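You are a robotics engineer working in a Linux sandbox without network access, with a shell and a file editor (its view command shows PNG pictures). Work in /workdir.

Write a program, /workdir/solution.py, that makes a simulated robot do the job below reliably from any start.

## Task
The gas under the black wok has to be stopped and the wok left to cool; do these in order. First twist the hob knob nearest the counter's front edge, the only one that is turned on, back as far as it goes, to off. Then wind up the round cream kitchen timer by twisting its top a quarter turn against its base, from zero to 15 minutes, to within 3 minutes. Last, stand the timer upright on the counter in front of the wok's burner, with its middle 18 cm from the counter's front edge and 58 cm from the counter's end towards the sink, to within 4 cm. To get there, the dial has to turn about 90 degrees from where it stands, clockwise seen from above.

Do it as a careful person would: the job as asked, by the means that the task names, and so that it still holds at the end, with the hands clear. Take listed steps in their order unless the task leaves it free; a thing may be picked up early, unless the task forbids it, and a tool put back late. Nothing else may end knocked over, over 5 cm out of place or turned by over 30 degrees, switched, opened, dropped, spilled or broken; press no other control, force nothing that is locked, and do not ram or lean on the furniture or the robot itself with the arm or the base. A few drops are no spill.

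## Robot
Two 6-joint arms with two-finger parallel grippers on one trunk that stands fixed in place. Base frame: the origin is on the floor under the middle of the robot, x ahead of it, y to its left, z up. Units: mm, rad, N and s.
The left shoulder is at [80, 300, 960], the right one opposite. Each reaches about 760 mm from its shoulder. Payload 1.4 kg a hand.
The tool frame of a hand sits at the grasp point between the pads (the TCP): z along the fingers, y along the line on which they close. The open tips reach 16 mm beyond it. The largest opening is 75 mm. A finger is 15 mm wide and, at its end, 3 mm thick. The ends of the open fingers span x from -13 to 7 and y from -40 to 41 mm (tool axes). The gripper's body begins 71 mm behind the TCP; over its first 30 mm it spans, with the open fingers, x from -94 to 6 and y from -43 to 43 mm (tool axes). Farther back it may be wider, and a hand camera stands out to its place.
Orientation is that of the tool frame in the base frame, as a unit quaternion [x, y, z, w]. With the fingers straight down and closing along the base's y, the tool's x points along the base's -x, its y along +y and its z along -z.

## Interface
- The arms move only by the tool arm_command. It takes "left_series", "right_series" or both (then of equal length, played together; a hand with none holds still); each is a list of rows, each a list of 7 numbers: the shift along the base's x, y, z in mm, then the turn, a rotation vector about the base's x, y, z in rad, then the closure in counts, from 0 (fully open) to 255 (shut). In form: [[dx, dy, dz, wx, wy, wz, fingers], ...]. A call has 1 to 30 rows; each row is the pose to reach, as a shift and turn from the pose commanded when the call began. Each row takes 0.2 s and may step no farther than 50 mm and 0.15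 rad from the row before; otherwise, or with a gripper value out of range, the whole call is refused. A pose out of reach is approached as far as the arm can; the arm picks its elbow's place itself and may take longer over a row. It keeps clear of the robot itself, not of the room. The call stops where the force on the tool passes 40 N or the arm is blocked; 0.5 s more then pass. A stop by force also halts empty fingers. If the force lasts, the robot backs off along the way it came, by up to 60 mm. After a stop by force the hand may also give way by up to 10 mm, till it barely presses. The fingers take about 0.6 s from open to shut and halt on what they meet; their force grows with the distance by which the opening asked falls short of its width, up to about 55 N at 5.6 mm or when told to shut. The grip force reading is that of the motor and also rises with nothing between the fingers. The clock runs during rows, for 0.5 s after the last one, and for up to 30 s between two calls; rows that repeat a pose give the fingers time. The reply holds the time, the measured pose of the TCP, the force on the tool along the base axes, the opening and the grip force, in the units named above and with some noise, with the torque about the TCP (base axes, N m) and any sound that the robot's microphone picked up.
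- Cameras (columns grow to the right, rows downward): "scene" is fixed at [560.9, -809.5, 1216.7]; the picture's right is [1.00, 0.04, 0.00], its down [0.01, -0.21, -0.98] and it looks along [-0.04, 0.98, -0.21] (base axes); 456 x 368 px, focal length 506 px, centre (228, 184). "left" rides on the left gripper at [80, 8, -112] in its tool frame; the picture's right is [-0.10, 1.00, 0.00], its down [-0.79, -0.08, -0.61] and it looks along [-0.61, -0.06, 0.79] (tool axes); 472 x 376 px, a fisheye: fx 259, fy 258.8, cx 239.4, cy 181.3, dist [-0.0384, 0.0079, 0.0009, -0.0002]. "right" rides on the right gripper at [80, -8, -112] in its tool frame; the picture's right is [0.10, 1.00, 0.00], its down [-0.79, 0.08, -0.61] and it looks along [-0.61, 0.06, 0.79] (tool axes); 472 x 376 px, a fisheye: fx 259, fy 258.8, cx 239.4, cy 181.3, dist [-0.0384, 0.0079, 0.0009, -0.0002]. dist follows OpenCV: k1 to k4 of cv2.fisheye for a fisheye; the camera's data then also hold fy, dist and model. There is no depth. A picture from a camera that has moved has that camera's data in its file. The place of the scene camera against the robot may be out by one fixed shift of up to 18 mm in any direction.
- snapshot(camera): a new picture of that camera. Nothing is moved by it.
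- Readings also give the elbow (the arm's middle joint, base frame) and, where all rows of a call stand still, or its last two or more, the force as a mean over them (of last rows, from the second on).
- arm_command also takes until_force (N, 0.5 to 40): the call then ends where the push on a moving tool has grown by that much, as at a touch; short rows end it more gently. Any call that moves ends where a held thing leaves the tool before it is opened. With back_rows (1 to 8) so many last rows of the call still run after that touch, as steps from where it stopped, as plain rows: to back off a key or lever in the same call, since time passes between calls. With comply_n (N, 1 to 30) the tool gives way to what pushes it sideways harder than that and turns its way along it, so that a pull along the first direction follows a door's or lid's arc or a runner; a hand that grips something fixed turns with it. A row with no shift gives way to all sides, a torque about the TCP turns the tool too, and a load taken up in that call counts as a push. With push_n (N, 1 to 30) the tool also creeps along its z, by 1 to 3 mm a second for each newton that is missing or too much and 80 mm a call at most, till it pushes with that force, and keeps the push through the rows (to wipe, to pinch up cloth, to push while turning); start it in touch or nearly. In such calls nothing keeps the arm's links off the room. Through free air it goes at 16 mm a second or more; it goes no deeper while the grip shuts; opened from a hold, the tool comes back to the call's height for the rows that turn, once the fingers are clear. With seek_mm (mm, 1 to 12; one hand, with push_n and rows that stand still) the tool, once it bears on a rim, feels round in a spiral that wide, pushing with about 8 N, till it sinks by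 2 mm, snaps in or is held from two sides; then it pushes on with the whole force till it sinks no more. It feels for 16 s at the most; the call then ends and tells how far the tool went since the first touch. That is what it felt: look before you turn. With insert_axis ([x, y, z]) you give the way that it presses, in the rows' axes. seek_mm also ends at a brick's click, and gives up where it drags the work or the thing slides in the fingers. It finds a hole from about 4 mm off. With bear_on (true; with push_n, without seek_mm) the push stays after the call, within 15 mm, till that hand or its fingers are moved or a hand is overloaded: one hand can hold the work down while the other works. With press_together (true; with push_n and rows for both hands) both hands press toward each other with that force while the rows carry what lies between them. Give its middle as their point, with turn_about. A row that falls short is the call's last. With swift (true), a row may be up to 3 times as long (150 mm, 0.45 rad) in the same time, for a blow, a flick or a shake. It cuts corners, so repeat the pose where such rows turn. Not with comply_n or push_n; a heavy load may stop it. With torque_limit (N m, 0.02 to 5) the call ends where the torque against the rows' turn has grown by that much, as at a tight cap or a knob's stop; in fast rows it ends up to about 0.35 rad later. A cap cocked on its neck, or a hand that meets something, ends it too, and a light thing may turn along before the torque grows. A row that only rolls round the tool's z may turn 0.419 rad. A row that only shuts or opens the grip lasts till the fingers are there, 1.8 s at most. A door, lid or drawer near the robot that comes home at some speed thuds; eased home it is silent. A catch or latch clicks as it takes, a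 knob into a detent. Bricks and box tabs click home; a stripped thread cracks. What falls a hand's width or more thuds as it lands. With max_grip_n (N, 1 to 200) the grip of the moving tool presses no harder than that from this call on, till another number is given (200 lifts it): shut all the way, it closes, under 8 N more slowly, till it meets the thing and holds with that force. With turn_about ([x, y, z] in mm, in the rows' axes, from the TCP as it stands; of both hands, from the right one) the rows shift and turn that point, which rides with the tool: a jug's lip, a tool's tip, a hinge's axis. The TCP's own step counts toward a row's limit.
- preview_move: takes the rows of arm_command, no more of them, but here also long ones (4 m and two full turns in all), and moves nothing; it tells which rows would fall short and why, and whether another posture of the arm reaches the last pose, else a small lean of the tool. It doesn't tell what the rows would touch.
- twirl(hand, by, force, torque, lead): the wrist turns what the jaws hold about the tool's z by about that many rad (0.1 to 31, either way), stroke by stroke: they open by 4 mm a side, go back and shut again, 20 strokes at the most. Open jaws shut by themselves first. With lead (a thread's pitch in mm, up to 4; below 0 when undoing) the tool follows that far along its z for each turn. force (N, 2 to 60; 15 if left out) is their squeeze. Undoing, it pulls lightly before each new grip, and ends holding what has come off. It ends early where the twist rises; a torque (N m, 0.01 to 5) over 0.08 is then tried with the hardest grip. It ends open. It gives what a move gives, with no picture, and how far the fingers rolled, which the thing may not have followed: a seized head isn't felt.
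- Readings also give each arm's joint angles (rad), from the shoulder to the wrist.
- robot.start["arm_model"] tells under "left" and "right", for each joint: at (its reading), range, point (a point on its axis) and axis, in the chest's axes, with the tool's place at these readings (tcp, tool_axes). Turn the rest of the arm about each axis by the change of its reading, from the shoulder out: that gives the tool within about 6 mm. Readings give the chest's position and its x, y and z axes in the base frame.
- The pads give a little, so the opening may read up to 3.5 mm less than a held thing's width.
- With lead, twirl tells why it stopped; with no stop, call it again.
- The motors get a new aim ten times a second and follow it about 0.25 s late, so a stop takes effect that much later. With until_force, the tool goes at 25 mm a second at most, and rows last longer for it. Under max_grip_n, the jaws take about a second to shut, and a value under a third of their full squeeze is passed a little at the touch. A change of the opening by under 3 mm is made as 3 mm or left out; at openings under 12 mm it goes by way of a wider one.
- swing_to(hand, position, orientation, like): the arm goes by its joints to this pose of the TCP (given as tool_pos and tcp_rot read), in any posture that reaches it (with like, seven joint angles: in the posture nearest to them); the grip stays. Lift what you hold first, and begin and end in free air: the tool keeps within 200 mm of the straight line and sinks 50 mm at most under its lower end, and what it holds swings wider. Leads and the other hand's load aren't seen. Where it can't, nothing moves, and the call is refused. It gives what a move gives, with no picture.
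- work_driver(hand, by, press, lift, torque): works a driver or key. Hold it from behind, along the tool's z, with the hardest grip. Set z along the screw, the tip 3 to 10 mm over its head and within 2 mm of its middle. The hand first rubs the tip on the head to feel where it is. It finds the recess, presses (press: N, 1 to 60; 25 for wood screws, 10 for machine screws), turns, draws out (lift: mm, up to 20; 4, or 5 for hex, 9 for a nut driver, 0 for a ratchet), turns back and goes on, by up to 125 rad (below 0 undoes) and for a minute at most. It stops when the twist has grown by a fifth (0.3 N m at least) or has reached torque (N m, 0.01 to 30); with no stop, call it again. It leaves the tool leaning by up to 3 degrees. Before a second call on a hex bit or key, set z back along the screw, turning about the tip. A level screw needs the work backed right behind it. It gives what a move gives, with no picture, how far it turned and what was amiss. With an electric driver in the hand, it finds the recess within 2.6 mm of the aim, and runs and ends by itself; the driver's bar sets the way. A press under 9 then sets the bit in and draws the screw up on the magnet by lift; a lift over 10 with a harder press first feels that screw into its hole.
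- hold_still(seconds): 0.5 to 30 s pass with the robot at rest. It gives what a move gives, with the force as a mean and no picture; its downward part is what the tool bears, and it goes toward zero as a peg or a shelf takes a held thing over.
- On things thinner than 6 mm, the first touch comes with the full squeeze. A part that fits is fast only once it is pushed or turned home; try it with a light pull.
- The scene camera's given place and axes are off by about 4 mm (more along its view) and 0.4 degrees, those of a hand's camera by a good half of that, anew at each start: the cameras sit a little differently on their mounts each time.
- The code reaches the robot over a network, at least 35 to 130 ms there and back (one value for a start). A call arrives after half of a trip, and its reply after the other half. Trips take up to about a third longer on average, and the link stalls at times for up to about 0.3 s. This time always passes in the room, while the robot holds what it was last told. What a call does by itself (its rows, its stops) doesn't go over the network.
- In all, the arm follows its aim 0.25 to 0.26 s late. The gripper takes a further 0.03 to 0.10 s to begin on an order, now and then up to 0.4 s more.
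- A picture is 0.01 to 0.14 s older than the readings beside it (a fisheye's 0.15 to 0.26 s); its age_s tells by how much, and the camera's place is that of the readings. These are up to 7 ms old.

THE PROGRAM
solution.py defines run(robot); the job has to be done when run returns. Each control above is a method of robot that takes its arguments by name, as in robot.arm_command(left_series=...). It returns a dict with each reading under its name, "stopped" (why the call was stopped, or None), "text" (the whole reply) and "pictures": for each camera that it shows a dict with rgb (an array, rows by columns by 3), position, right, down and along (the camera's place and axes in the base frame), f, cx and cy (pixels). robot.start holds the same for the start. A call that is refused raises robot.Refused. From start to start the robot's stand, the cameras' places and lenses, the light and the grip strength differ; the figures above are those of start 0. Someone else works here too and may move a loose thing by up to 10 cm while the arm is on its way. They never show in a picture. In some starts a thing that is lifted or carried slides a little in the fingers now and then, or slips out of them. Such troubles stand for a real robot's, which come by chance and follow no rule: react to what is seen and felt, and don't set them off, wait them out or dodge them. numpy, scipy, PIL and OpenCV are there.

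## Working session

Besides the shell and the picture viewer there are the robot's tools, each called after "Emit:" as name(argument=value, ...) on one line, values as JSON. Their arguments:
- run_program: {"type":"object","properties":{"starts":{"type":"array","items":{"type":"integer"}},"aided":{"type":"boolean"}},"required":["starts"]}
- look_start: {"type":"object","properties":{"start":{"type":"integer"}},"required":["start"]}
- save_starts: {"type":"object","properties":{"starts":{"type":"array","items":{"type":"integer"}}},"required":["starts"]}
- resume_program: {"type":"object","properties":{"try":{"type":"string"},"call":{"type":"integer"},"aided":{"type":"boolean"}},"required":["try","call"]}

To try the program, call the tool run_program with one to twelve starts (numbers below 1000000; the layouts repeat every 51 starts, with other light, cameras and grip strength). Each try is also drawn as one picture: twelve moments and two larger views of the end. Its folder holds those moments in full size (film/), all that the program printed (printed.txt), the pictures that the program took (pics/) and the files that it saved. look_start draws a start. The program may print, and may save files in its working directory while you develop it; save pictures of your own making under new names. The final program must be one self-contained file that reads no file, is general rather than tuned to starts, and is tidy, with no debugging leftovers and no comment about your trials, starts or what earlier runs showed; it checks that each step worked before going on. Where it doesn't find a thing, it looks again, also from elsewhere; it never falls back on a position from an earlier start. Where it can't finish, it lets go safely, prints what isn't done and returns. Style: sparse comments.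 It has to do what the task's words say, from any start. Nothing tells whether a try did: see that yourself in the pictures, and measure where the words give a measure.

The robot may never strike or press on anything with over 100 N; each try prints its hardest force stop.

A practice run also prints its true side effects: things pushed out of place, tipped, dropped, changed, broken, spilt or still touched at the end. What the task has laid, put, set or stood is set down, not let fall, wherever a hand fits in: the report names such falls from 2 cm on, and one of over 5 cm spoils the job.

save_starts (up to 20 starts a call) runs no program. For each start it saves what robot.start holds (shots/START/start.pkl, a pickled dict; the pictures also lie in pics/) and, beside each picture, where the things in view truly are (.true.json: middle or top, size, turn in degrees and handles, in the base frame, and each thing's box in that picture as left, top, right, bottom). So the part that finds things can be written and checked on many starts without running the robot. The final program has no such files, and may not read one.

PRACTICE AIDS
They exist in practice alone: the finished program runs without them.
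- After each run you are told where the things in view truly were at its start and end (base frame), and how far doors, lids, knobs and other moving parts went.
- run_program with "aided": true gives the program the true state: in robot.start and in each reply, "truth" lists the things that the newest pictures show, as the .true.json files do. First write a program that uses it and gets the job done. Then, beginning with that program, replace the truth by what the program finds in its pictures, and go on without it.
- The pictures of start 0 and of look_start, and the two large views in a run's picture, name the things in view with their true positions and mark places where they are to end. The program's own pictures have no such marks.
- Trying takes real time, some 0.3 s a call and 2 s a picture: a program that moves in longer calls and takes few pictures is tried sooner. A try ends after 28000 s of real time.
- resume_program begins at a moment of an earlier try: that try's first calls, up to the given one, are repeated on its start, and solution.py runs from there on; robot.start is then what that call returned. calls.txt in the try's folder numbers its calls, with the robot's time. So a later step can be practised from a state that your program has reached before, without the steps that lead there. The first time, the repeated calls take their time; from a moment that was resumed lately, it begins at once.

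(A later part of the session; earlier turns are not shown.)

Emit:
run_program(starts=[1000,1001,1002,1003,1004,1005,1006,1007,1008,1009,1010,1011])

```text
start 1000: the program ran to its end; ended at 182 s after 123 calls; force stops 0; side effects: none; picture: runs/023_start1000/film.png
truly, at the start (base frame, mm): hob front left knob middle [655.0, -205.0, 925.0], turned to 90.0 degrees (shut 0.0, open 160.0); dial middle [490.0, 0.0, 953.0], turned to 0.0 degrees (shut 0.0, open 355.0); kitchen timer middle [490.0, 0.0, 922.0], turned -90.0 degrees; counter before the hob top [430.0, 130.0, 905.0], turned -90.0 degrees; trivet middle [425.0, -170.0, 914.0], turned -90.0 degrees; tongs middle [736.0, -290.0, 920.0], turned 0.0 degrees; dish cloth middle [790.0, -450.0, 913.0], its own corners [[713.0, -526.0, 915.0], [720.0, -527.0, 918.0], [719.0, -522.0, 919.0], [716.0, -519.0, 920.0]], 27% lying open; store cupboard drawer middle [552.0, 628.0, 779.0], slid to -0.0 (shut 0.0, open 475.0)
truly, at the end (base frame, mm): hob front left knob middle [655.0, -205.0, 925.0], turned to 0.5 degrees (shut 0.0, open 160.0); dial middle [497.0, 223.0, 953.0], turned to 93.7 degrees (shut 0.0, open 355.0); kitchen timer middle [497.0, 223.0, 922.0], turned -94.0 degrees; counter before the hob top [430.0, 130.0, 905.0], turned -90.0 degrees; trivet middle [425.0, -170.0, 914.0], turned -90.0 degrees; wok middle [675.0, 145.0, 1020.0], turned -122.0 degrees
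truly, parts that move: hob front left knob turns from 0 (shut) to 160 (open) degrees: 90 at the start, 0 to 90.5 on the way, 0.5 at the end; dial turns from 0 (shut) to 355 (open) degrees: 0 at the start, 0 to 96.5 on the way, 93.7 at the end; store cupboard drawer slides from 0 (shut) to 475 (open) mm: -0 at the start, -0 to -0 on the way, -0 at the end; hob back left knob turns from 0 (shut) to 160 (open) degrees: 0 at the start, 0 to 0 on the way, 0 at the end; kitchen scale tare button slides from 0 (shut) to 2 (open) mm: -0 at the start, -0 to -0 on the way, -0 at the end; hob back right knob turns from 0 (shut) to 160 (open) degrees: 0 at the start, 0 to 0 on the way, 0 at the end; hob front right knob turns from 0 (shut) to 160 (open) degrees: 0 at the start, 0 to 0 on the way, 0 at the end; left pan cupboard door turns from 0 (shut) to 108 (open) degrees: 0 at the start, 0 to 0 on the way, 0 at the end
Gas off; the timer stands in its place and shows 15.8 minutes.

start 1001: the program ran to its end; ended at 209 s after 141 calls; force stops 0; side effects: none; picture: runs/023_start1001/film.png
truly, at the start (base frame, mm): hob front left knob middle [655.0, -205.0, 925.0], turned to 90.0 degrees (shut 0.0, open 160.0); dial middle [490.0, 0.0, 953.0], turned to 0.0 degrees (shut 0.0, open 355.0); kitchen timer middle [490.0, 0.0, 922.0], turned -90.0 degrees; counter before the hob top [430.0, 130.0, 905.0], turned -90.0 degrees; trivet middle [425.0, -170.0, 914.0], turned -90.0 degrees; tongs middle [736.0, -290.0, 920.0], turned 0.0 degrees; dish cloth middle [790.0, -450.0, 913.0], its own corners [[713.0, -526.0, 915.0], [720.0, -527.0, 918.0], [719.0, -522.0, 919.0], [716.0, -519.0, 920.0]], 27% lying open; store cupboard drawer middle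 [552.0, 628.0, 779.0], slid to -0.0 (shut 0.0, open 475.0); hob back left knob middle [775.0, -205.0, 925.0], turned to 0.0 degrees (shut 0.0, open 160.0); right pan cupboard door middle [354.0, -165.0, 511.0], turned to 0.0 degrees (shut 0.0, open 108.0)
truly, at the end (base frame, mm): hob front left knob middle [655.0, -205.0, 925.0], turned to -0.0 degrees (shut 0.0, open 160.0); dial middle [495.0, 232.0, 953.0], turned to 84.9 degrees (shut 0.0, open 355.0); kitchen timer middle [495.0, 232.0, 922.0], turned -94.0 degrees; counter before the hob top [430.0, 130.0, 905.0], turned -90.0 degrees; trivet middle [425.0, -170.0, 914.0], turned -90.0 degrees; wok middle [675.0, 145.0, 1020.0], turned -122.0 degrees
truly, parts that move: hob front left knob turns from 0 (shut) to 160 (open) degrees: 90 at the start, -0 to 90.3 on the way, -0 at the end; dial turns from 0 (shut) to 355 (open) degrees: 0 at the start, 0 to 93.6 on the way, 84.9 at the end; store cupboard drawer slides from 0 (shut) to 475 (open) mm: -0 at the start, -0 to -0 on the way, -0 at the end; hob back left knob turns from 0 (shut) to 160 (open) degrees: 0 at the start, 0 to 0 on the way, 0 at the end; right pan cupboard door turns from 0 (shut) to 108 (open) degrees: 0 at the start, 0 to 0 on the way, 0 at the end; hob back right knob turns from 0 (shut) to 160 (open) degrees: 0 at the start, 0 to 0 on the way, 0 at the end; hob front right knob turns from 0 (shut) to 160 (open) degrees: 0 at the start, 0 to 0 on the way, 0 at the end; left pan cupboard door turns from 0 (shut) to 108 (open) degrees: 0 at the start, 0 to 0 on the way, 0 at the end
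timer: stopped in row 5 (left hand): the held thing left the tool; the commanded pose is now the measured one
Gas off; the timer stands in its place and shows 14.2 minutes.

start 1002: the program ran to its end; ended at 211 s after 145 calls; force stops 0; side effects: none; picture: runs/023_start1002/film.png
truly, at the start (base frame, mm): hob front left knob middle [655.0, -205.0, 925.0], turned to 90.0 degrees (shut 0.0, open 160.0); dial middle [490.0, 0.0, 953.0], turned to 0.0 degrees (shut 0.0, open 355.0); kitchen timer middle [490.0, 0.0, 922.0], turned -90.0 degrees; counter before the hob top [430.0, 130.0, 905.0], turned -90.0 degrees; trivet middle [425.0, -170.0, 914.0], turned -90.0 degrees; tongs middle [736.0, -290.0, 920.0], turned 0.0 degrees; dish cloth middle [790.0, -450.0, 913.0], its own corners [[713.0, -526.0, 915.0], [720.0, -527.0, 918.0], [719.0, -522.0, 919.0], [716.0, -519.0, 920.0]], 27% lying open; store cupboard drawer middle [552.0, 628.0, 779.0], slid to -0.0 (shut 0.0, open 475.0)
truly, at the end (base frame, mm): hob front left knob middle [655.0, -205.0, 925.0], turned to 0.4 degrees (shut 0.0, open 160.0); dial middle [492.0, 221.0, 953.0], turned to 91.4 degrees (shut 0.0, open 355.0); kitchen timer middle [492.0, 221.0, 922.0], turned -106.0 degrees; counter before the hob top [430.0, 130.0, 905.0], turned -90.0 degrees; trivet middle [425.0, -170.0, 914.0], turned -90.0 degrees; wok middle [675.0, 145.0, 1020.0], turned -122.0 degrees
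truly, parts that move: hob front left knob turns from 0 (shut) to 160 (open) degrees: 90 at the start, 0 to 90.6 on the way, 0.4 at the end; dial turns from 0 (shut) to 355 (open) degrees: 0 at the start, 0 to 95.3 on the way, 91.4 at the end; store cupboard drawer slides from 0 (shut) to 475 (open) mm: -0 at the start, -0 to -0 on the way, -0 at the end; hob back left knob turns from 0 (shut) to 160 (open) degrees: 0 at the start, 0 to 0 on the way, 0 at the end; hob back right knob turns from 0 (shut) to 160 (open) degrees: 0 at the start, 0 to 0 on the way, 0 at the end; hob front right knob turns from 0 (shut) to 160 (open) degrees: 0 at the start, 0 to 0 on the way, 0 at the end; left pan cupboard door turns from 0 (shut) to 108 (open) degrees: 0 at the start, 0 to 0 on the way, 0 at the end
Gas off; the timer stands in its place and shows 15.4 minutes.

start 1003: the program ran to its end; ended at 177 s after 116 calls; force stops 0; side effects: none; picture: runs/023_start1003/film.png
truly, at the start (base frame, mm): hob front left knob middle [655.0, -205.0, 925.0], turned to 90.0 degrees (shut 0.0, open 160.0); dial middle [490.0, 0.0, 953.0], turned to 0.0 degrees (shut 0.0, open 355.0); kitchen timer middle [490.0, 0.0, 922.0], turned -90.0 degrees; counter before the hob top [430.0, 130.0, 905.0], turned -90.0 degrees; trivet middle [425.0, -170.0, 914.0], turned -90.0 degrees; tongs middle [736.0, -290.0, 920.0], turned 0.0 degrees; dish cloth middle [790.0, -450.0, 913.0], its own corners [[713.0, -526.0, 915.0], [720.0, -527.0, 918.0], [719.0, -522.0, 919.0], [716.0, -519.0, 920.0]], 27% lying open; store cupboard drawer middle [552.0, 628.0, 779.0], slid to -0.0 (shut 0.0, open 475.0); right pan cupboard door middle [354.0, -165.0, 511.0],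 turned to 0.0 degrees (shut 0.0, open 108.0); hob back left knob middle [775.0, -205.0, 925.0], turned to 0.0 degrees (shut 0.0, open 160.0)
truly, at the end (base frame, mm): hob front left knob middle [655.0, -205.0, 925.0], turned to 0.6 degrees (shut 0.0, open 160.0); dial middle [498.0, 227.0, 953.0], turned to 93.4 degrees (shut 0.0, open 355.0); kitchen timer middle [498.0, 227.0, 922.0], turned -92.0 degrees; counter before the hob top [430.0, 130.0, 905.0], turned -90.0 degrees; trivet middle [425.0, -170.0, 914.0], turned -90.0 degrees; wok middle [675.0, 145.0, 1020.0], turned -122.0 degrees
truly, parts that move: hob front left knob turns from 0 (shut) to 160 (open) degrees: 90 at the start, -0 to 90 on the way, 0.6 at the end; dial turns from 0 (shut) to 355 (open) degrees: 0 at the start, 0 to 96.2 on the way, 93.4 at the end; store cupboard drawer slides from 0 (shut) to 475 (open) mm: -0 at the start, -0 to -0 on the way, -0 at the end; right pan cupboard door turns from 0 (shut) to 108 (open) degrees: 0 at the start, 0 to 0 on the way, 0 at the end; hob back left knob turns from 0 (shut) to 160 (open) degrees: 0 at the start, 0 to 0 on the way, 0 at the end; kitchen scale tare button slides from 0 (shut) to 2 (open) mm: -0 at the start, -0 to -0 on the way, -0 at the end; hob back right knob turns from 0 (shut) to 160 (open) degrees: 0 at the start, 0 to 0 on the way, 0 at the end; hob front right knob turns from 0 (shut) to 160 (open) degrees: 0 at the start, 0 to 0 on the way, 0 at the end
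Gas off; the timer stands in its place and shows 15.8 minutes.

start 1004: the program ran to its end; ended at 182 s after 125 calls; force stops 0; side effects: none; picture: runs/023_start1004/film.png
truly, at the start (base frame, mm): hob front left knob middle [655.0, -205.0, 925.0], turned to 90.0 degrees (shut 0.0, open 160.0); dial middle [490.0, 0.0, 953.0], turned to 0.0 degrees (shut 0.0, open 355.0); kitchen timer middle [490.0, 0.0, 922.0], turned -90.0 degrees; counter before the hob top [430.0, 130.0, 905.0], turned -90.0 degrees; trivet middle [425.0, -170.0, 914.0], turned -90.0 degrees; tongs middle [736.0, -290.0, 920.0], turned 0.0 degrees; dish cloth middle [790.0, -450.0, 913.0], its own corners [[713.0, -526.0, 915.0], [720.0, -527.0, 918.0], [719.0, -522.0, 919.0], [716.0, -519.0, 920.0]], 27% lying open; store cupboard drawer middle [552.0, 628.0, 779.0], slid to -0.0 (shut 0.0, open 475.0); hob back left knob middle [775.0, -205.0, 925.0], turned to 0.0 degrees (shut 0.0, open 160.0); right pan cupboard door middle [354.0, -165.0, 511.0], turned to 0.0 degrees (shut 0.0, open 108.0)
truly, at the end (base frame, mm): hob front left knob middle [655.0, -205.0, 925.0], turned to 0.4 degrees (shut 0.0, open 160.0); dial middle [502.0, 229.0, 953.0], turned to 91.0 degrees (shut 0.0, open 355.0); kitchen timer middle [502.0, 229.0, 922.0], turned -82.0 degrees; counter before the hob top [430.0, 130.0, 905.0], turned -90.0 degrees; trivet middle [425.0, -170.0, 914.0], turned -90.0 degrees; wok middle [675.0, 145.0, 1020.0], turned -122.0 degrees
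truly, parts that move: hob front left knob turns from 0 (shut) to 160 (open) degrees: 90 at the start, 0 to 90 on the way, 0.4 at the end; dial turns from 0 (shut) to 355 (open) degrees: 0 at the start, 0 to 95.3 on the way, 91 at the end; store cupboard drawer slides from 0 (shut) to 475 (open) mm: -0 at the start, -0 to -0 on the way, -0 at the end; hob back left knob turns from 0 (shut) to 160 (open) degrees: 0 at the start, 0 to 0 on the way, 0 at the end; right pan cupboard door turns from 0 (shut) to 108 (open) degrees: 0 at the start, 0 to 0 on the way, 0 at the end; kitchen scale tare button slides from 0 (shut) to 2 (open) mm: -0 at the start, -0 to -0 on the way, -0 at the end; hob back right knob turns from 0 (shut) to 160 (open) degrees: 0 at the start, 0 to 0 on the way, 0 at the end; hob front right knob turns from 0 (shut) to 160 (open) degrees: 0 at the start, 0 to 0 on the way, 0 at the end
Gas off; the timer stands in its place and shows 15.5 minutes.

start 1005: the program ran to its end; ended at 255 s after 176 calls; force stops 0; side effects: none; picture: runs/023_start1005/film.png
truly, at the start (base frame, mm): hob front left knob middle [655.0, -205.0, 925.0], turned to 90.0 degrees (shut 0.0, open 160.0); dial middle [490.0, 0.0, 953.0], turned to 0.0 degrees (shut 0.0, open 355.0); kitchen timer middle [490.0, 0.0, 922.0], turned -90.0 degrees; counter before the hob top [430.0, 130.0, 905.0], turned -90.0 degrees; trivet middle [425.0, -170.0, 914.0], turned -90.0 degrees; tongs middle [736.0, -290.0, 920.0], turned 0.0 degrees; dish cloth middle [790.0, -450.0, 913.0], its own corners [[713.0, -526.0, 915.0], [720.0, -527.0, 918.0], [719.0, -522.0, 919.0], [716.0, -519.0, 920.0]], 27% lying open; store cupboard drawer middle [552.0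, 628.0, 779.0], slid to -0.0 (shut 0.0, open 475.0); hob back left knob middle [775.0, -205.0, 925.0], turned to 0.0 degrees (shut 0.0, open 160.0); right pan cupboard door middle [354.0, -165.0, 511.0], turned to 0.0 degrees (shut 0.0, open 108.0)
truly, at the end (base frame, mm): hob front left knob middle [655.0, -205.0, 925.0], turned to -0.0 degrees (shut 0.0, open 160.0); dial middle [487.0, 229.0, 953.0], turned to 100.5 degrees (shut 0.0, open 355.0); kitchen timer middle [487.0, 229.0, 922.0], turned -111.0 degrees; counter before the hob top [430.0, 130.0, 905.0], turned -90.0 degrees; trivet middle [425.0, -170.0, 914.0], turned -90.0 degrees; wok middle [675.0, 145.0, 1020.0], turned -122.0 degrees
truly, parts that move: hob front left knob turns from 0 (shut) to 160 (open) degrees: 90 at the start, 0 to 90.1 on the way, -0 at the end; dial turns from 0 (shut) to 355 (open) degrees: 0 at the start, 0 to 108.6 on the way, 100.5 at the end; store cupboard drawer slides from 0 (shut) to 475 (open) mm: -0 at the start, -0 to -0 on the way, -0 at the end; hob back left knob turns from 0 (shut) to 160 (open) degrees: 0 at the start, 0 to 0 on the way, 0 at the end; right pan cupboard door turns from 0 (shut) to 108 (open) degrees: 0 at the start, 0 to 0 on the way, 0 at the end; hob back right knob turns from 0 (shut) to 160 (open) degrees: 0 at the start, 0 to 0 on the way, 0 at the end; hob front right knob turns from 0 (shut) to 160 (open) degrees: 0 at the start, 0 to 0 on the way, 0 at the end; left pan cupboard door turns from 0 (shut) to 108 (open) degrees: 0 at the start, 0 to 0 on the way, 0 at the end
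timer: stopped in row 4 (left hand): the held thing left the tool; the commanded pose is now the measured one
Gas off; the timer stands in its place and shows 16.9 minutes.

start 1006: the program ran to its end; ended at 183 s after 117 calls; force stops 0; side effects: none; picture: runs/023_start1006/film.png
truly, at the start (base frame, mm): hob front left knob middle [655.0, -205.0, 925.0], turned to 90.0 degrees (shut 0.0, open 160.0); dial middle [490.0, 0.0, 953.0], turned to 0.0 degrees (shut 0.0, open 355.0); kitchen timer middle [490.0, 0.0, 922.0], turned -90.0 degrees; counter before the hob top [430.0, 130.0, 905.0], turned -90.0 degrees; trivet middle [425.0, -170.0, 914.0], turned -90.0 degrees; tongs middle [736.0, -290.0, 920.0], turned 0.0 degrees; dish cloth middle [790.0, -450.0, 913.0], its own corners [[713.0, -526.0, 915.0], [720.0, -527.0, 918.0], [719.0, -522.0, 919.0], [716.0, -519.0, 920.0]], 27% lying open; store cupboard drawer middle [552.0, 628.0, 779.0], slid to -0.0 (shut 0.0, open 475.0); hob back left knob middle [775.0, -205.0, 925.0], turned to 0.0 degrees (shut 0.0, open 160.0); right pan cupboard door middle [354.0, -165.0, 511.0], turned to 0.0 degrees (shut 0.0, open 108.0)
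truly, at the end (base frame, mm): hob front left knob middle [655.0, -205.0, 925.0], turned to 0.1 degrees (shut 0.0, open 160.0); dial middle [505.0, 226.0, 953.0], turned to 93.3 degrees (shut 0.0, open 355.0); kitchen timer middle [505.0, 226.0, 922.0], turned -91.0 degrees; counter before the hob top [430.0, 130.0, 905.0], turned -90.0 degrees; trivet middle [425.0, -170.0, 914.0], turned -90.0 degrees; wok middle [675.0, 145.0, 1020.0], turned -122.0 degrees
truly, parts that move: hob front left knob turns from 0 (shut) to 160 (open) degrees: 90 at the start, -0 to 90 on the way, 0.1 at the end; dial turns from 0 (shut) to 355 (open) degrees: 0 at the start, 0 to 96.4 on the way, 93.3 at the end; store cupboard drawer slides from 0 (shut) to 475 (open) mm: -0 at the start, -0 to -0 on the way, -0 at the end; hob back left knob turns from 0 (shut) to 160 (open) degrees: 0 at the start, 0 to 0 on the way, 0 at the end; right pan cupboard door turns from 0 (shut) to 108 (open) degrees: 0 at the start, 0 to 0 on the way, 0 at the end; kitchen scale tare button slides from 0 (shut) to 2 (open) mm: -0 at the start, -0 to -0 on the way, -0 at the end; hob back right knob turns from 0 (shut) to 160 (open) degrees: 0 at the start, 0 to 0 on the way, 0 at the end; hob front right knob turns from 0 (shut) to 160 (open) degrees: 0 at the start, 0 to 0 on the way, 0 at the end
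Gas off; the timer stands in its place and shows 15.8 minutes.

start 1007: the program ran to its end; ended at 222 s after 157 calls; force stops 0; side effects: none; picture: runs/023_start1007/film.png
truly, at the start (base frame, mm): hob front left knob middle [655.0, -205.0, 925.0], turned to 90.0 degrees (shut 0.0, open 160.0); dial middle [490.0, 0.0, 953.0], turned to 0.0 degrees (shut 0.0, open 355.0); kitchen timer middle [490.0, 0.0, 922.0], turned -90.0 degrees; counter before the hob top [430.0, 130.0, 905.0], turned -90.0 degrees; trivet middle [425.0, -170.0, 914.0], turned -90.0 degrees; tongs middle [736.0, -290.0, 920.0], turned 0.0 degrees; dish cloth middle [790.0, -450.0, 913.0], its own corners [[713.0, -526.0, 915.0], [720.0, -527.0, 918.0], [719.0, -522.0, 919.0], [716.0, -519.0, 920.0]], 27% lying open; store cupboard drawer middle [552.0, 628.0, 779.0], slid to -0.0 (shut 0.0, open 475.0); right pan cupboard door middle [354.0, -165.0, 511.0], turned to 0.0 degrees (shut 0.0, open 108.0); hob back left knob middle [775.0, -205.0, 925.0], turned to 0.0 degrees (shut 0.0, open 160.0)
truly, at the end (base frame, mm): hob front left knob middle [655.0, -205.0, 925.0], turned to 0.5 degrees (shut 0.0, open 160.0); dial middle [493.0, 224.0, 953.0], turned to 92.0 degrees (shut 0.0, open 355.0); kitchen timer middle [493.0, 224.0, 922.0], turned -121.0 degrees; counter before the hob top [430.0, 130.0, 905.0], turned -90.0 degrees; trivet middle [425.0, -170.0, 914.0], turned -90.0 degrees; wok middle [675.0, 145.0, 1020.0], turned -122.0 degrees
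truly, parts that move: hob front left knob turns from 0 (shut) to 160 (open) degrees: 90 at the start, 0 to 90.1 on the way, 0.5 at the end; dial turns from 0 (shut) to 355 (open) degrees: 0 at the start, 0 to 94.9 on the way, 92 at the end; store cupboard drawer slides from 0 (shut) to 475 (open) mm: -0 at the start, -0 to -0 on the way, -0 at the end; right pan cupboard door turns from 0 (shut) to 108 (open) degrees: 0 at the start, 0 to 0 on the way, 0 at the end; hob back left knob turns from 0 (shut) to 160 (open) degrees: 0 at the start, 0 to 0 on the way, 0 at the end; hob back right knob turns from 0 (shut) to 160 (open) degrees: 0 at the start, 0 to 0 on the way, 0 at the end; hob front right knob turns from 0 (shut) to 160 (open) degrees: 0 at the start, 0 to 0 on the way, 0 at the end; left pan cupboard door turns from 0 (shut) to 108 (open) degrees: 0 at the start, 0 to 0 on the way, 0 at the end
Gas off; the timer stands in its place and shows 15.4 minutes.

start 1008: the program ran to its end; ended at 216 s after 146 calls; force stops 0; side effects: none; picture: runs/023_start1008/film.png
truly, at the start (base frame, mm): hob front left knob middle [655.0, -205.0, 925.0], turned to 90.0 degrees (shut 0.0, open 160.0); dial middle [490.0, 0.0, 953.0], turned to 0.0 degrees (shut 0.0, open 355.0); kitchen timer middle [490.0, 0.0, 922.0], turned -90.0 degrees; counter before the hob top [430.0, 130.0, 905.0], turned -90.0 degrees; trivet middle [425.0, -170.0, 914.0], turned -90.0 degrees; tongs middle [736.0, -290.0, 920.0], turned 0.0 degrees; dish cloth middle [790.0, -450.0, 913.0], its own corners [[713.0, -526.0, 915.0], [720.0, -527.0, 918.0], [719.0, -522.0, 919.0], [716.0, -519.0, 920.0]], 27% lying open; store cupboard drawer middle [552.0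, 628.0, 779.0], slid to -0.0 (shut 0.0, open 475.0); right pan cupboard door middle [354.0, -165.0, 511.0], turned to 0.0 degrees (shut 0.0, open 108.0)
truly, at the end (base frame, mm): hob front left knob middle [655.0, -205.0, 925.0], turned to 0.1 degrees (shut 0.0, open 160.0); dial middle [481.0, 227.0, 953.0], turned to 94.0 degrees (shut 0.0, open 355.0); kitchen timer middle [481.0, 227.0, 922.0], turned -132.0 degrees; counter before the hob top [430.0, 130.0, 905.0], turned -90.0 degrees; trivet middle [425.0, -170.0, 914.0], turned -90.0 degrees; wok middle [675.0, 145.0, 1020.0], turned -122.0 degrees
truly, parts that move: hob front left knob turns from 0 (shut) to 160 (open) degrees: 90 at the start, 0 to 90.3 on the way, 0.1 at the end; dial turns from 0 (shut) to 355 (open) degrees: 0 at the start, 0 to 97.4 on the way, 94 at the end; store cupboard drawer slides from 0 (shut) to 475 (open) mm: -0 at the start, -0 to -0 on the way, -0 at the end; right pan cupboard door turns from 0 (shut) to 108 (open) degrees: 0 at the start, 0 to 0 on the way, 0 at the end; hob back left knob turns from 0 (shut) to 160 (open) degrees: 0 at the start, 0 to 0 on the way, 0 at the end; hob back right knob turns from 0 (shut) to 160 (open) degrees: 0 at the start, 0 to 0 on the way, 0 at the end; hob front right knob turns from 0 (shut) to 160 (open) degrees: 0 at the start, 0 to 0 on the way, 0 at the end; left pan cupboard door turns from 0 (shut) to 108 (open) degrees: 0 at the start, 0 to 0 on the way, 0 at the end
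Gas off; the timer stands in its place and shows 15.7 minutes.

start 1009: the program ran to its end; ended at 219 s after 157 calls; force stops 0; side effects: none; picture: runs/023_start1009/film.png
truly, at the start (base frame, mm): hob front left knob middle [655.0, -205.0, 925.0], turned to 90.0 degrees (shut 0.0, open 160.0); dial middle [490.0, 0.0, 953.0], turned to 0.0 degrees (shut 0.0, open 355.0); kitchen timer middle [490.0, 0.0, 922.0], turned -90.0 degrees; counter before the hob top [430.0, 130.0, 905.0], turned -90.0 degrees; trivet middle [425.0, -170.0, 914.0], turned -90.0 degrees; tongs middle [736.0, -290.0, 920.0], turned 0.0 degrees; dish cloth middle [790.0, -450.0, 913.0], its own corners [[713.0, -526.0, 915.0], [720.0, -527.0, 918.0], [719.0, -522.0, 919.0], [716.0, -519.0, 920.0]], 27% lying open; store cupboard drawer middle [552.0, 628.0, 779.0], slid to -0.0 (shut 0.0, open 475.0); hob back left knob middle [775.0, -205.0, 925.0], turned to 0.0 degrees (shut 0.0, open 160.0); right pan cupboard door middle [354.0, -165.0, 511.0], turned to 0.0 degrees (shut 0.0, open 108.0)
truly, at the end (base frame, mm): hob front left knob middle [655.0, -205.0, 925.0], turned to -0.0 degrees (shut 0.0, open 160.0); dial middle [492.0, 232.0, 953.0], turned to 92.9 degrees (shut 0.0, open 355.0); kitchen timer middle [492.0, 232.0, 922.0], turned -111.0 degrees; counter before the hob top [430.0, 130.0, 905.0], turned -90.0 degrees; trivet middle [425.0, -170.0, 914.0], turned -90.0 degrees; wok middle [675.0, 145.0, 1020.0], turned -122.0 degrees
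truly, parts that move: hob front left knob turns from 0 (shut) to 160 (open) degrees: 90 at the start, 0 to 90 on the way, -0 at the end; dial turns from 0 (shut) to 355 (open) degrees: 0 at the start, 0 to 96.5 on the way, 92.9 at the end; store cupboard drawer slides from 0 (shut) to 475 (open) mm: -0 at the start, -0 to -0 on the way, -0 at the end; hob back left knob turns from 0 (shut) to 160 (open) degrees: 0 at the start, 0 to 0 on the way, 0 at the end; right pan cupboard door turns from 0 (shut) to 108 (open) degrees: 0 at the start, 0 to 0 on the way, 0 at the end; hob back right knob turns from 0 (shut) to 160 (open) degrees: 0 at the start, 0 to 0 on the way, 0 at the end; hob front right knob turns from 0 (shut) to 160 (open) degrees: 0 at the start, 0 to 0 on the way, 0 at the end; left pan cupboard door turns from 0 (shut) to 108 (open) degrees: 0 at the start, 0 to 0 on the way, 0 at the end
Gas off; the timer stands in its place and shows 15.6 minutes.

start 1010: the program ran to its end; ended at 181 s after 121 calls; force stops 0; side effects: none; picture: runs/023_start1010/film.png
truly, at the start (base frame, mm): hob front left knob middle [655.0, -205.0, 925.0], turned to 90.0 degrees (shut 0.0, open 160.0); dial middle [490.0, 0.0, 953.0], turned to 0.0 degrees (shut 0.0, open 355.0); kitchen timer middle [490.0, 0.0, 922.0], turned -90.0 degrees; counter before the hob top [430.0, 130.0, 905.0], turned -90.0 degrees; trivet middle [425.0, -170.0, 914.0], turned -90.0 degrees; tongs middle [736.0, -290.0, 920.0], turned 0.0 degrees; dish cloth middle [790.0, -450.0, 913.0], its own corners [[713.0, -526.0, 915.0], [720.0, -527.0, 918.0], [719.0, -522.0, 919.0], [716.0, -519.0, 920.0]], 27% lying open; store cupboard drawer middle [552.0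, 628.0, 779.0], slid to -0.0 (shut 0.0, open 475.0); hob back left knob middle [775.0, -205.0, 925.0], turned to 0.0 degrees (shut 0.0, open 160.0); right pan cupboard door middle [354.0, -165.0, 511.0], turned to 0.0 degrees (shut 0.0, open 108.0)
truly, at the end (base frame, mm): hob front left knob middle [655.0, -205.0, 925.0], turned to 0.4 degrees (shut 0.0, open 160.0); dial middle [498.0, 230.0, 953.0], turned to 87.2 degrees (shut 0.0, open 355.0); kitchen timer middle [498.0, 230.0, 922.0], turned -99.0 degrees; counter before the hob top [430.0, 130.0, 905.0], turned -90.0 degrees; trivet middle [425.0, -170.0, 914.0], turned -90.0 degrees; wok middle [675.0, 145.0, 1020.0], turned -122.0 degrees
truly, parts that move: hob front left knob turns from 0 (shut) to 160 (open) degrees: 90 at the start, 0 to 90 on the way, 0.4 at the end; dial turns from 0 (shut) to 355 (open) degrees: 0 at the start, 0 to 91 on the way, 87.2 at the end; store cupboard drawer slides from 0 (shut) to 475 (open) mm: -0 at the start, -0 to -0 on the way, -0 at the end; hob back left knob turns from 0 (shut) to 160 (open) degrees: 0 at the start, 0 to 0 on the way, 0 at the end; right pan cupboard door turns from 0 (shut) to 108 (open) degrees: 0 at the start, 0 to 0 on the way, 0 at the end; kitchen scale tare button slides from 0 (shut) to 2 (open) mm: -0 at the start, -0 to -0 on the way, -0 at the end; hob back right knob turns from 0 (shut) to 160 (open) degrees: 0 at the start, 0 to 0 on the way, 0 at the end; hob front right knob turns from 0 (shut) to 160 (open) degrees: 0 at the start, 0 to 0 on the way, 0 at the end
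Gas off; the timer stands in its place and shows 14.8 minutes.

start 1011: the program ran to its end; ended at 189 s after 126 calls; force stops 0; side effects: none; picture: runs/023_start1011/film.png
truly, at the start (base frame, mm): hob front left knob middle [655.0, -205.0, 925.0], turned to 90.0 degrees (shut 0.0, open 160.0); dial middle [490.0, 0.0, 953.0], turned to 0.0 degrees (shut 0.0, open 355.0); kitchen timer middle [490.0, 0.0, 922.0], turned -90.0 degrees; counter before the hob top [430.0, 130.0, 905.0], turned -90.0 degrees; trivet middle [425.0, -170.0, 914.0], turned -90.0 degrees; tongs middle [736.0, -290.0, 920.0], turned 0.0 degrees; dish cloth middle [790.0, -450.0, 913.0], its own corners [[713.0, -526.0, 915.0], [720.0, -527.0, 918.0], [719.0, -522.0, 919.0], [716.0, -519.0, 920.0]], 27% lying open; store cupboard drawer middle [552.0, 628.0, 779.0], slid to -0.0 (shut 0.0, open 475.0); hob back left knob middle [775.0, -205.0, 925.0], turned to 0.0 degrees (shut 0.0, open 160.0); right pan cupboard door middle [354.0, -165.0, 511.0], turned to 0.0 degrees (shut 0.0, open 108.0)
truly, at the end (base frame, mm): hob front left knob middle [655.0, -205.0, 925.0], turned to 0.4 degrees (shut 0.0, open 160.0); dial middle [497.0, 227.0, 953.0], turned to 93.8 degrees (shut 0.0, open 355.0); kitchen timer middle [497.0, 227.0, 922.0], turned -92.0 degrees; counter before the hob top [430.0, 130.0, 905.0], turned -90.0 degrees; trivet middle [425.0, -170.0, 914.0], turned -90.0 degrees; wok middle [675.0, 145.0, 1020.0], turned -122.0 degrees
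truly, parts that move: hob front left knob turns from 0 (shut) to 160 (open) degrees: 90 at the start, 0 to 90 on the way, 0.4 at the end; dial turns from 0 (shut) to 355 (open) degrees: 0 at the start, 0 to 97.4 on the way, 93.8 at the end; store cupboard drawer slides from 0 (shut) to 475 (open) mm: -0 at the start, -0 to -0 on the way, -0 at the end; hob back left knob turns from 0 (shut) to 160 (open) degrees: 0 at the start, 0 to 0 on the way, 0 at the end; right pan cupboard door turns from 0 (shut) to 108 (open) degrees: 0 at the start, 0 to 0 on the way, 0 at the end; kitchen scale tare button slides from 0 (shut) to 2 (open) mm: -0 at the start, -0 to -0 on the way, -0 at the end; hob back right knob turns from 0 (shut) to 160 (open) degrees: 0 at the start, 0 to 0 on the way, 0 at the end; hob front right knob turns from 0 (shut) to 160 (open) degrees: 0 at the start, 0 to 0 on the way, 0 at the end
Gas off; the timer stands in its place and shows 15.9 minutes.
```

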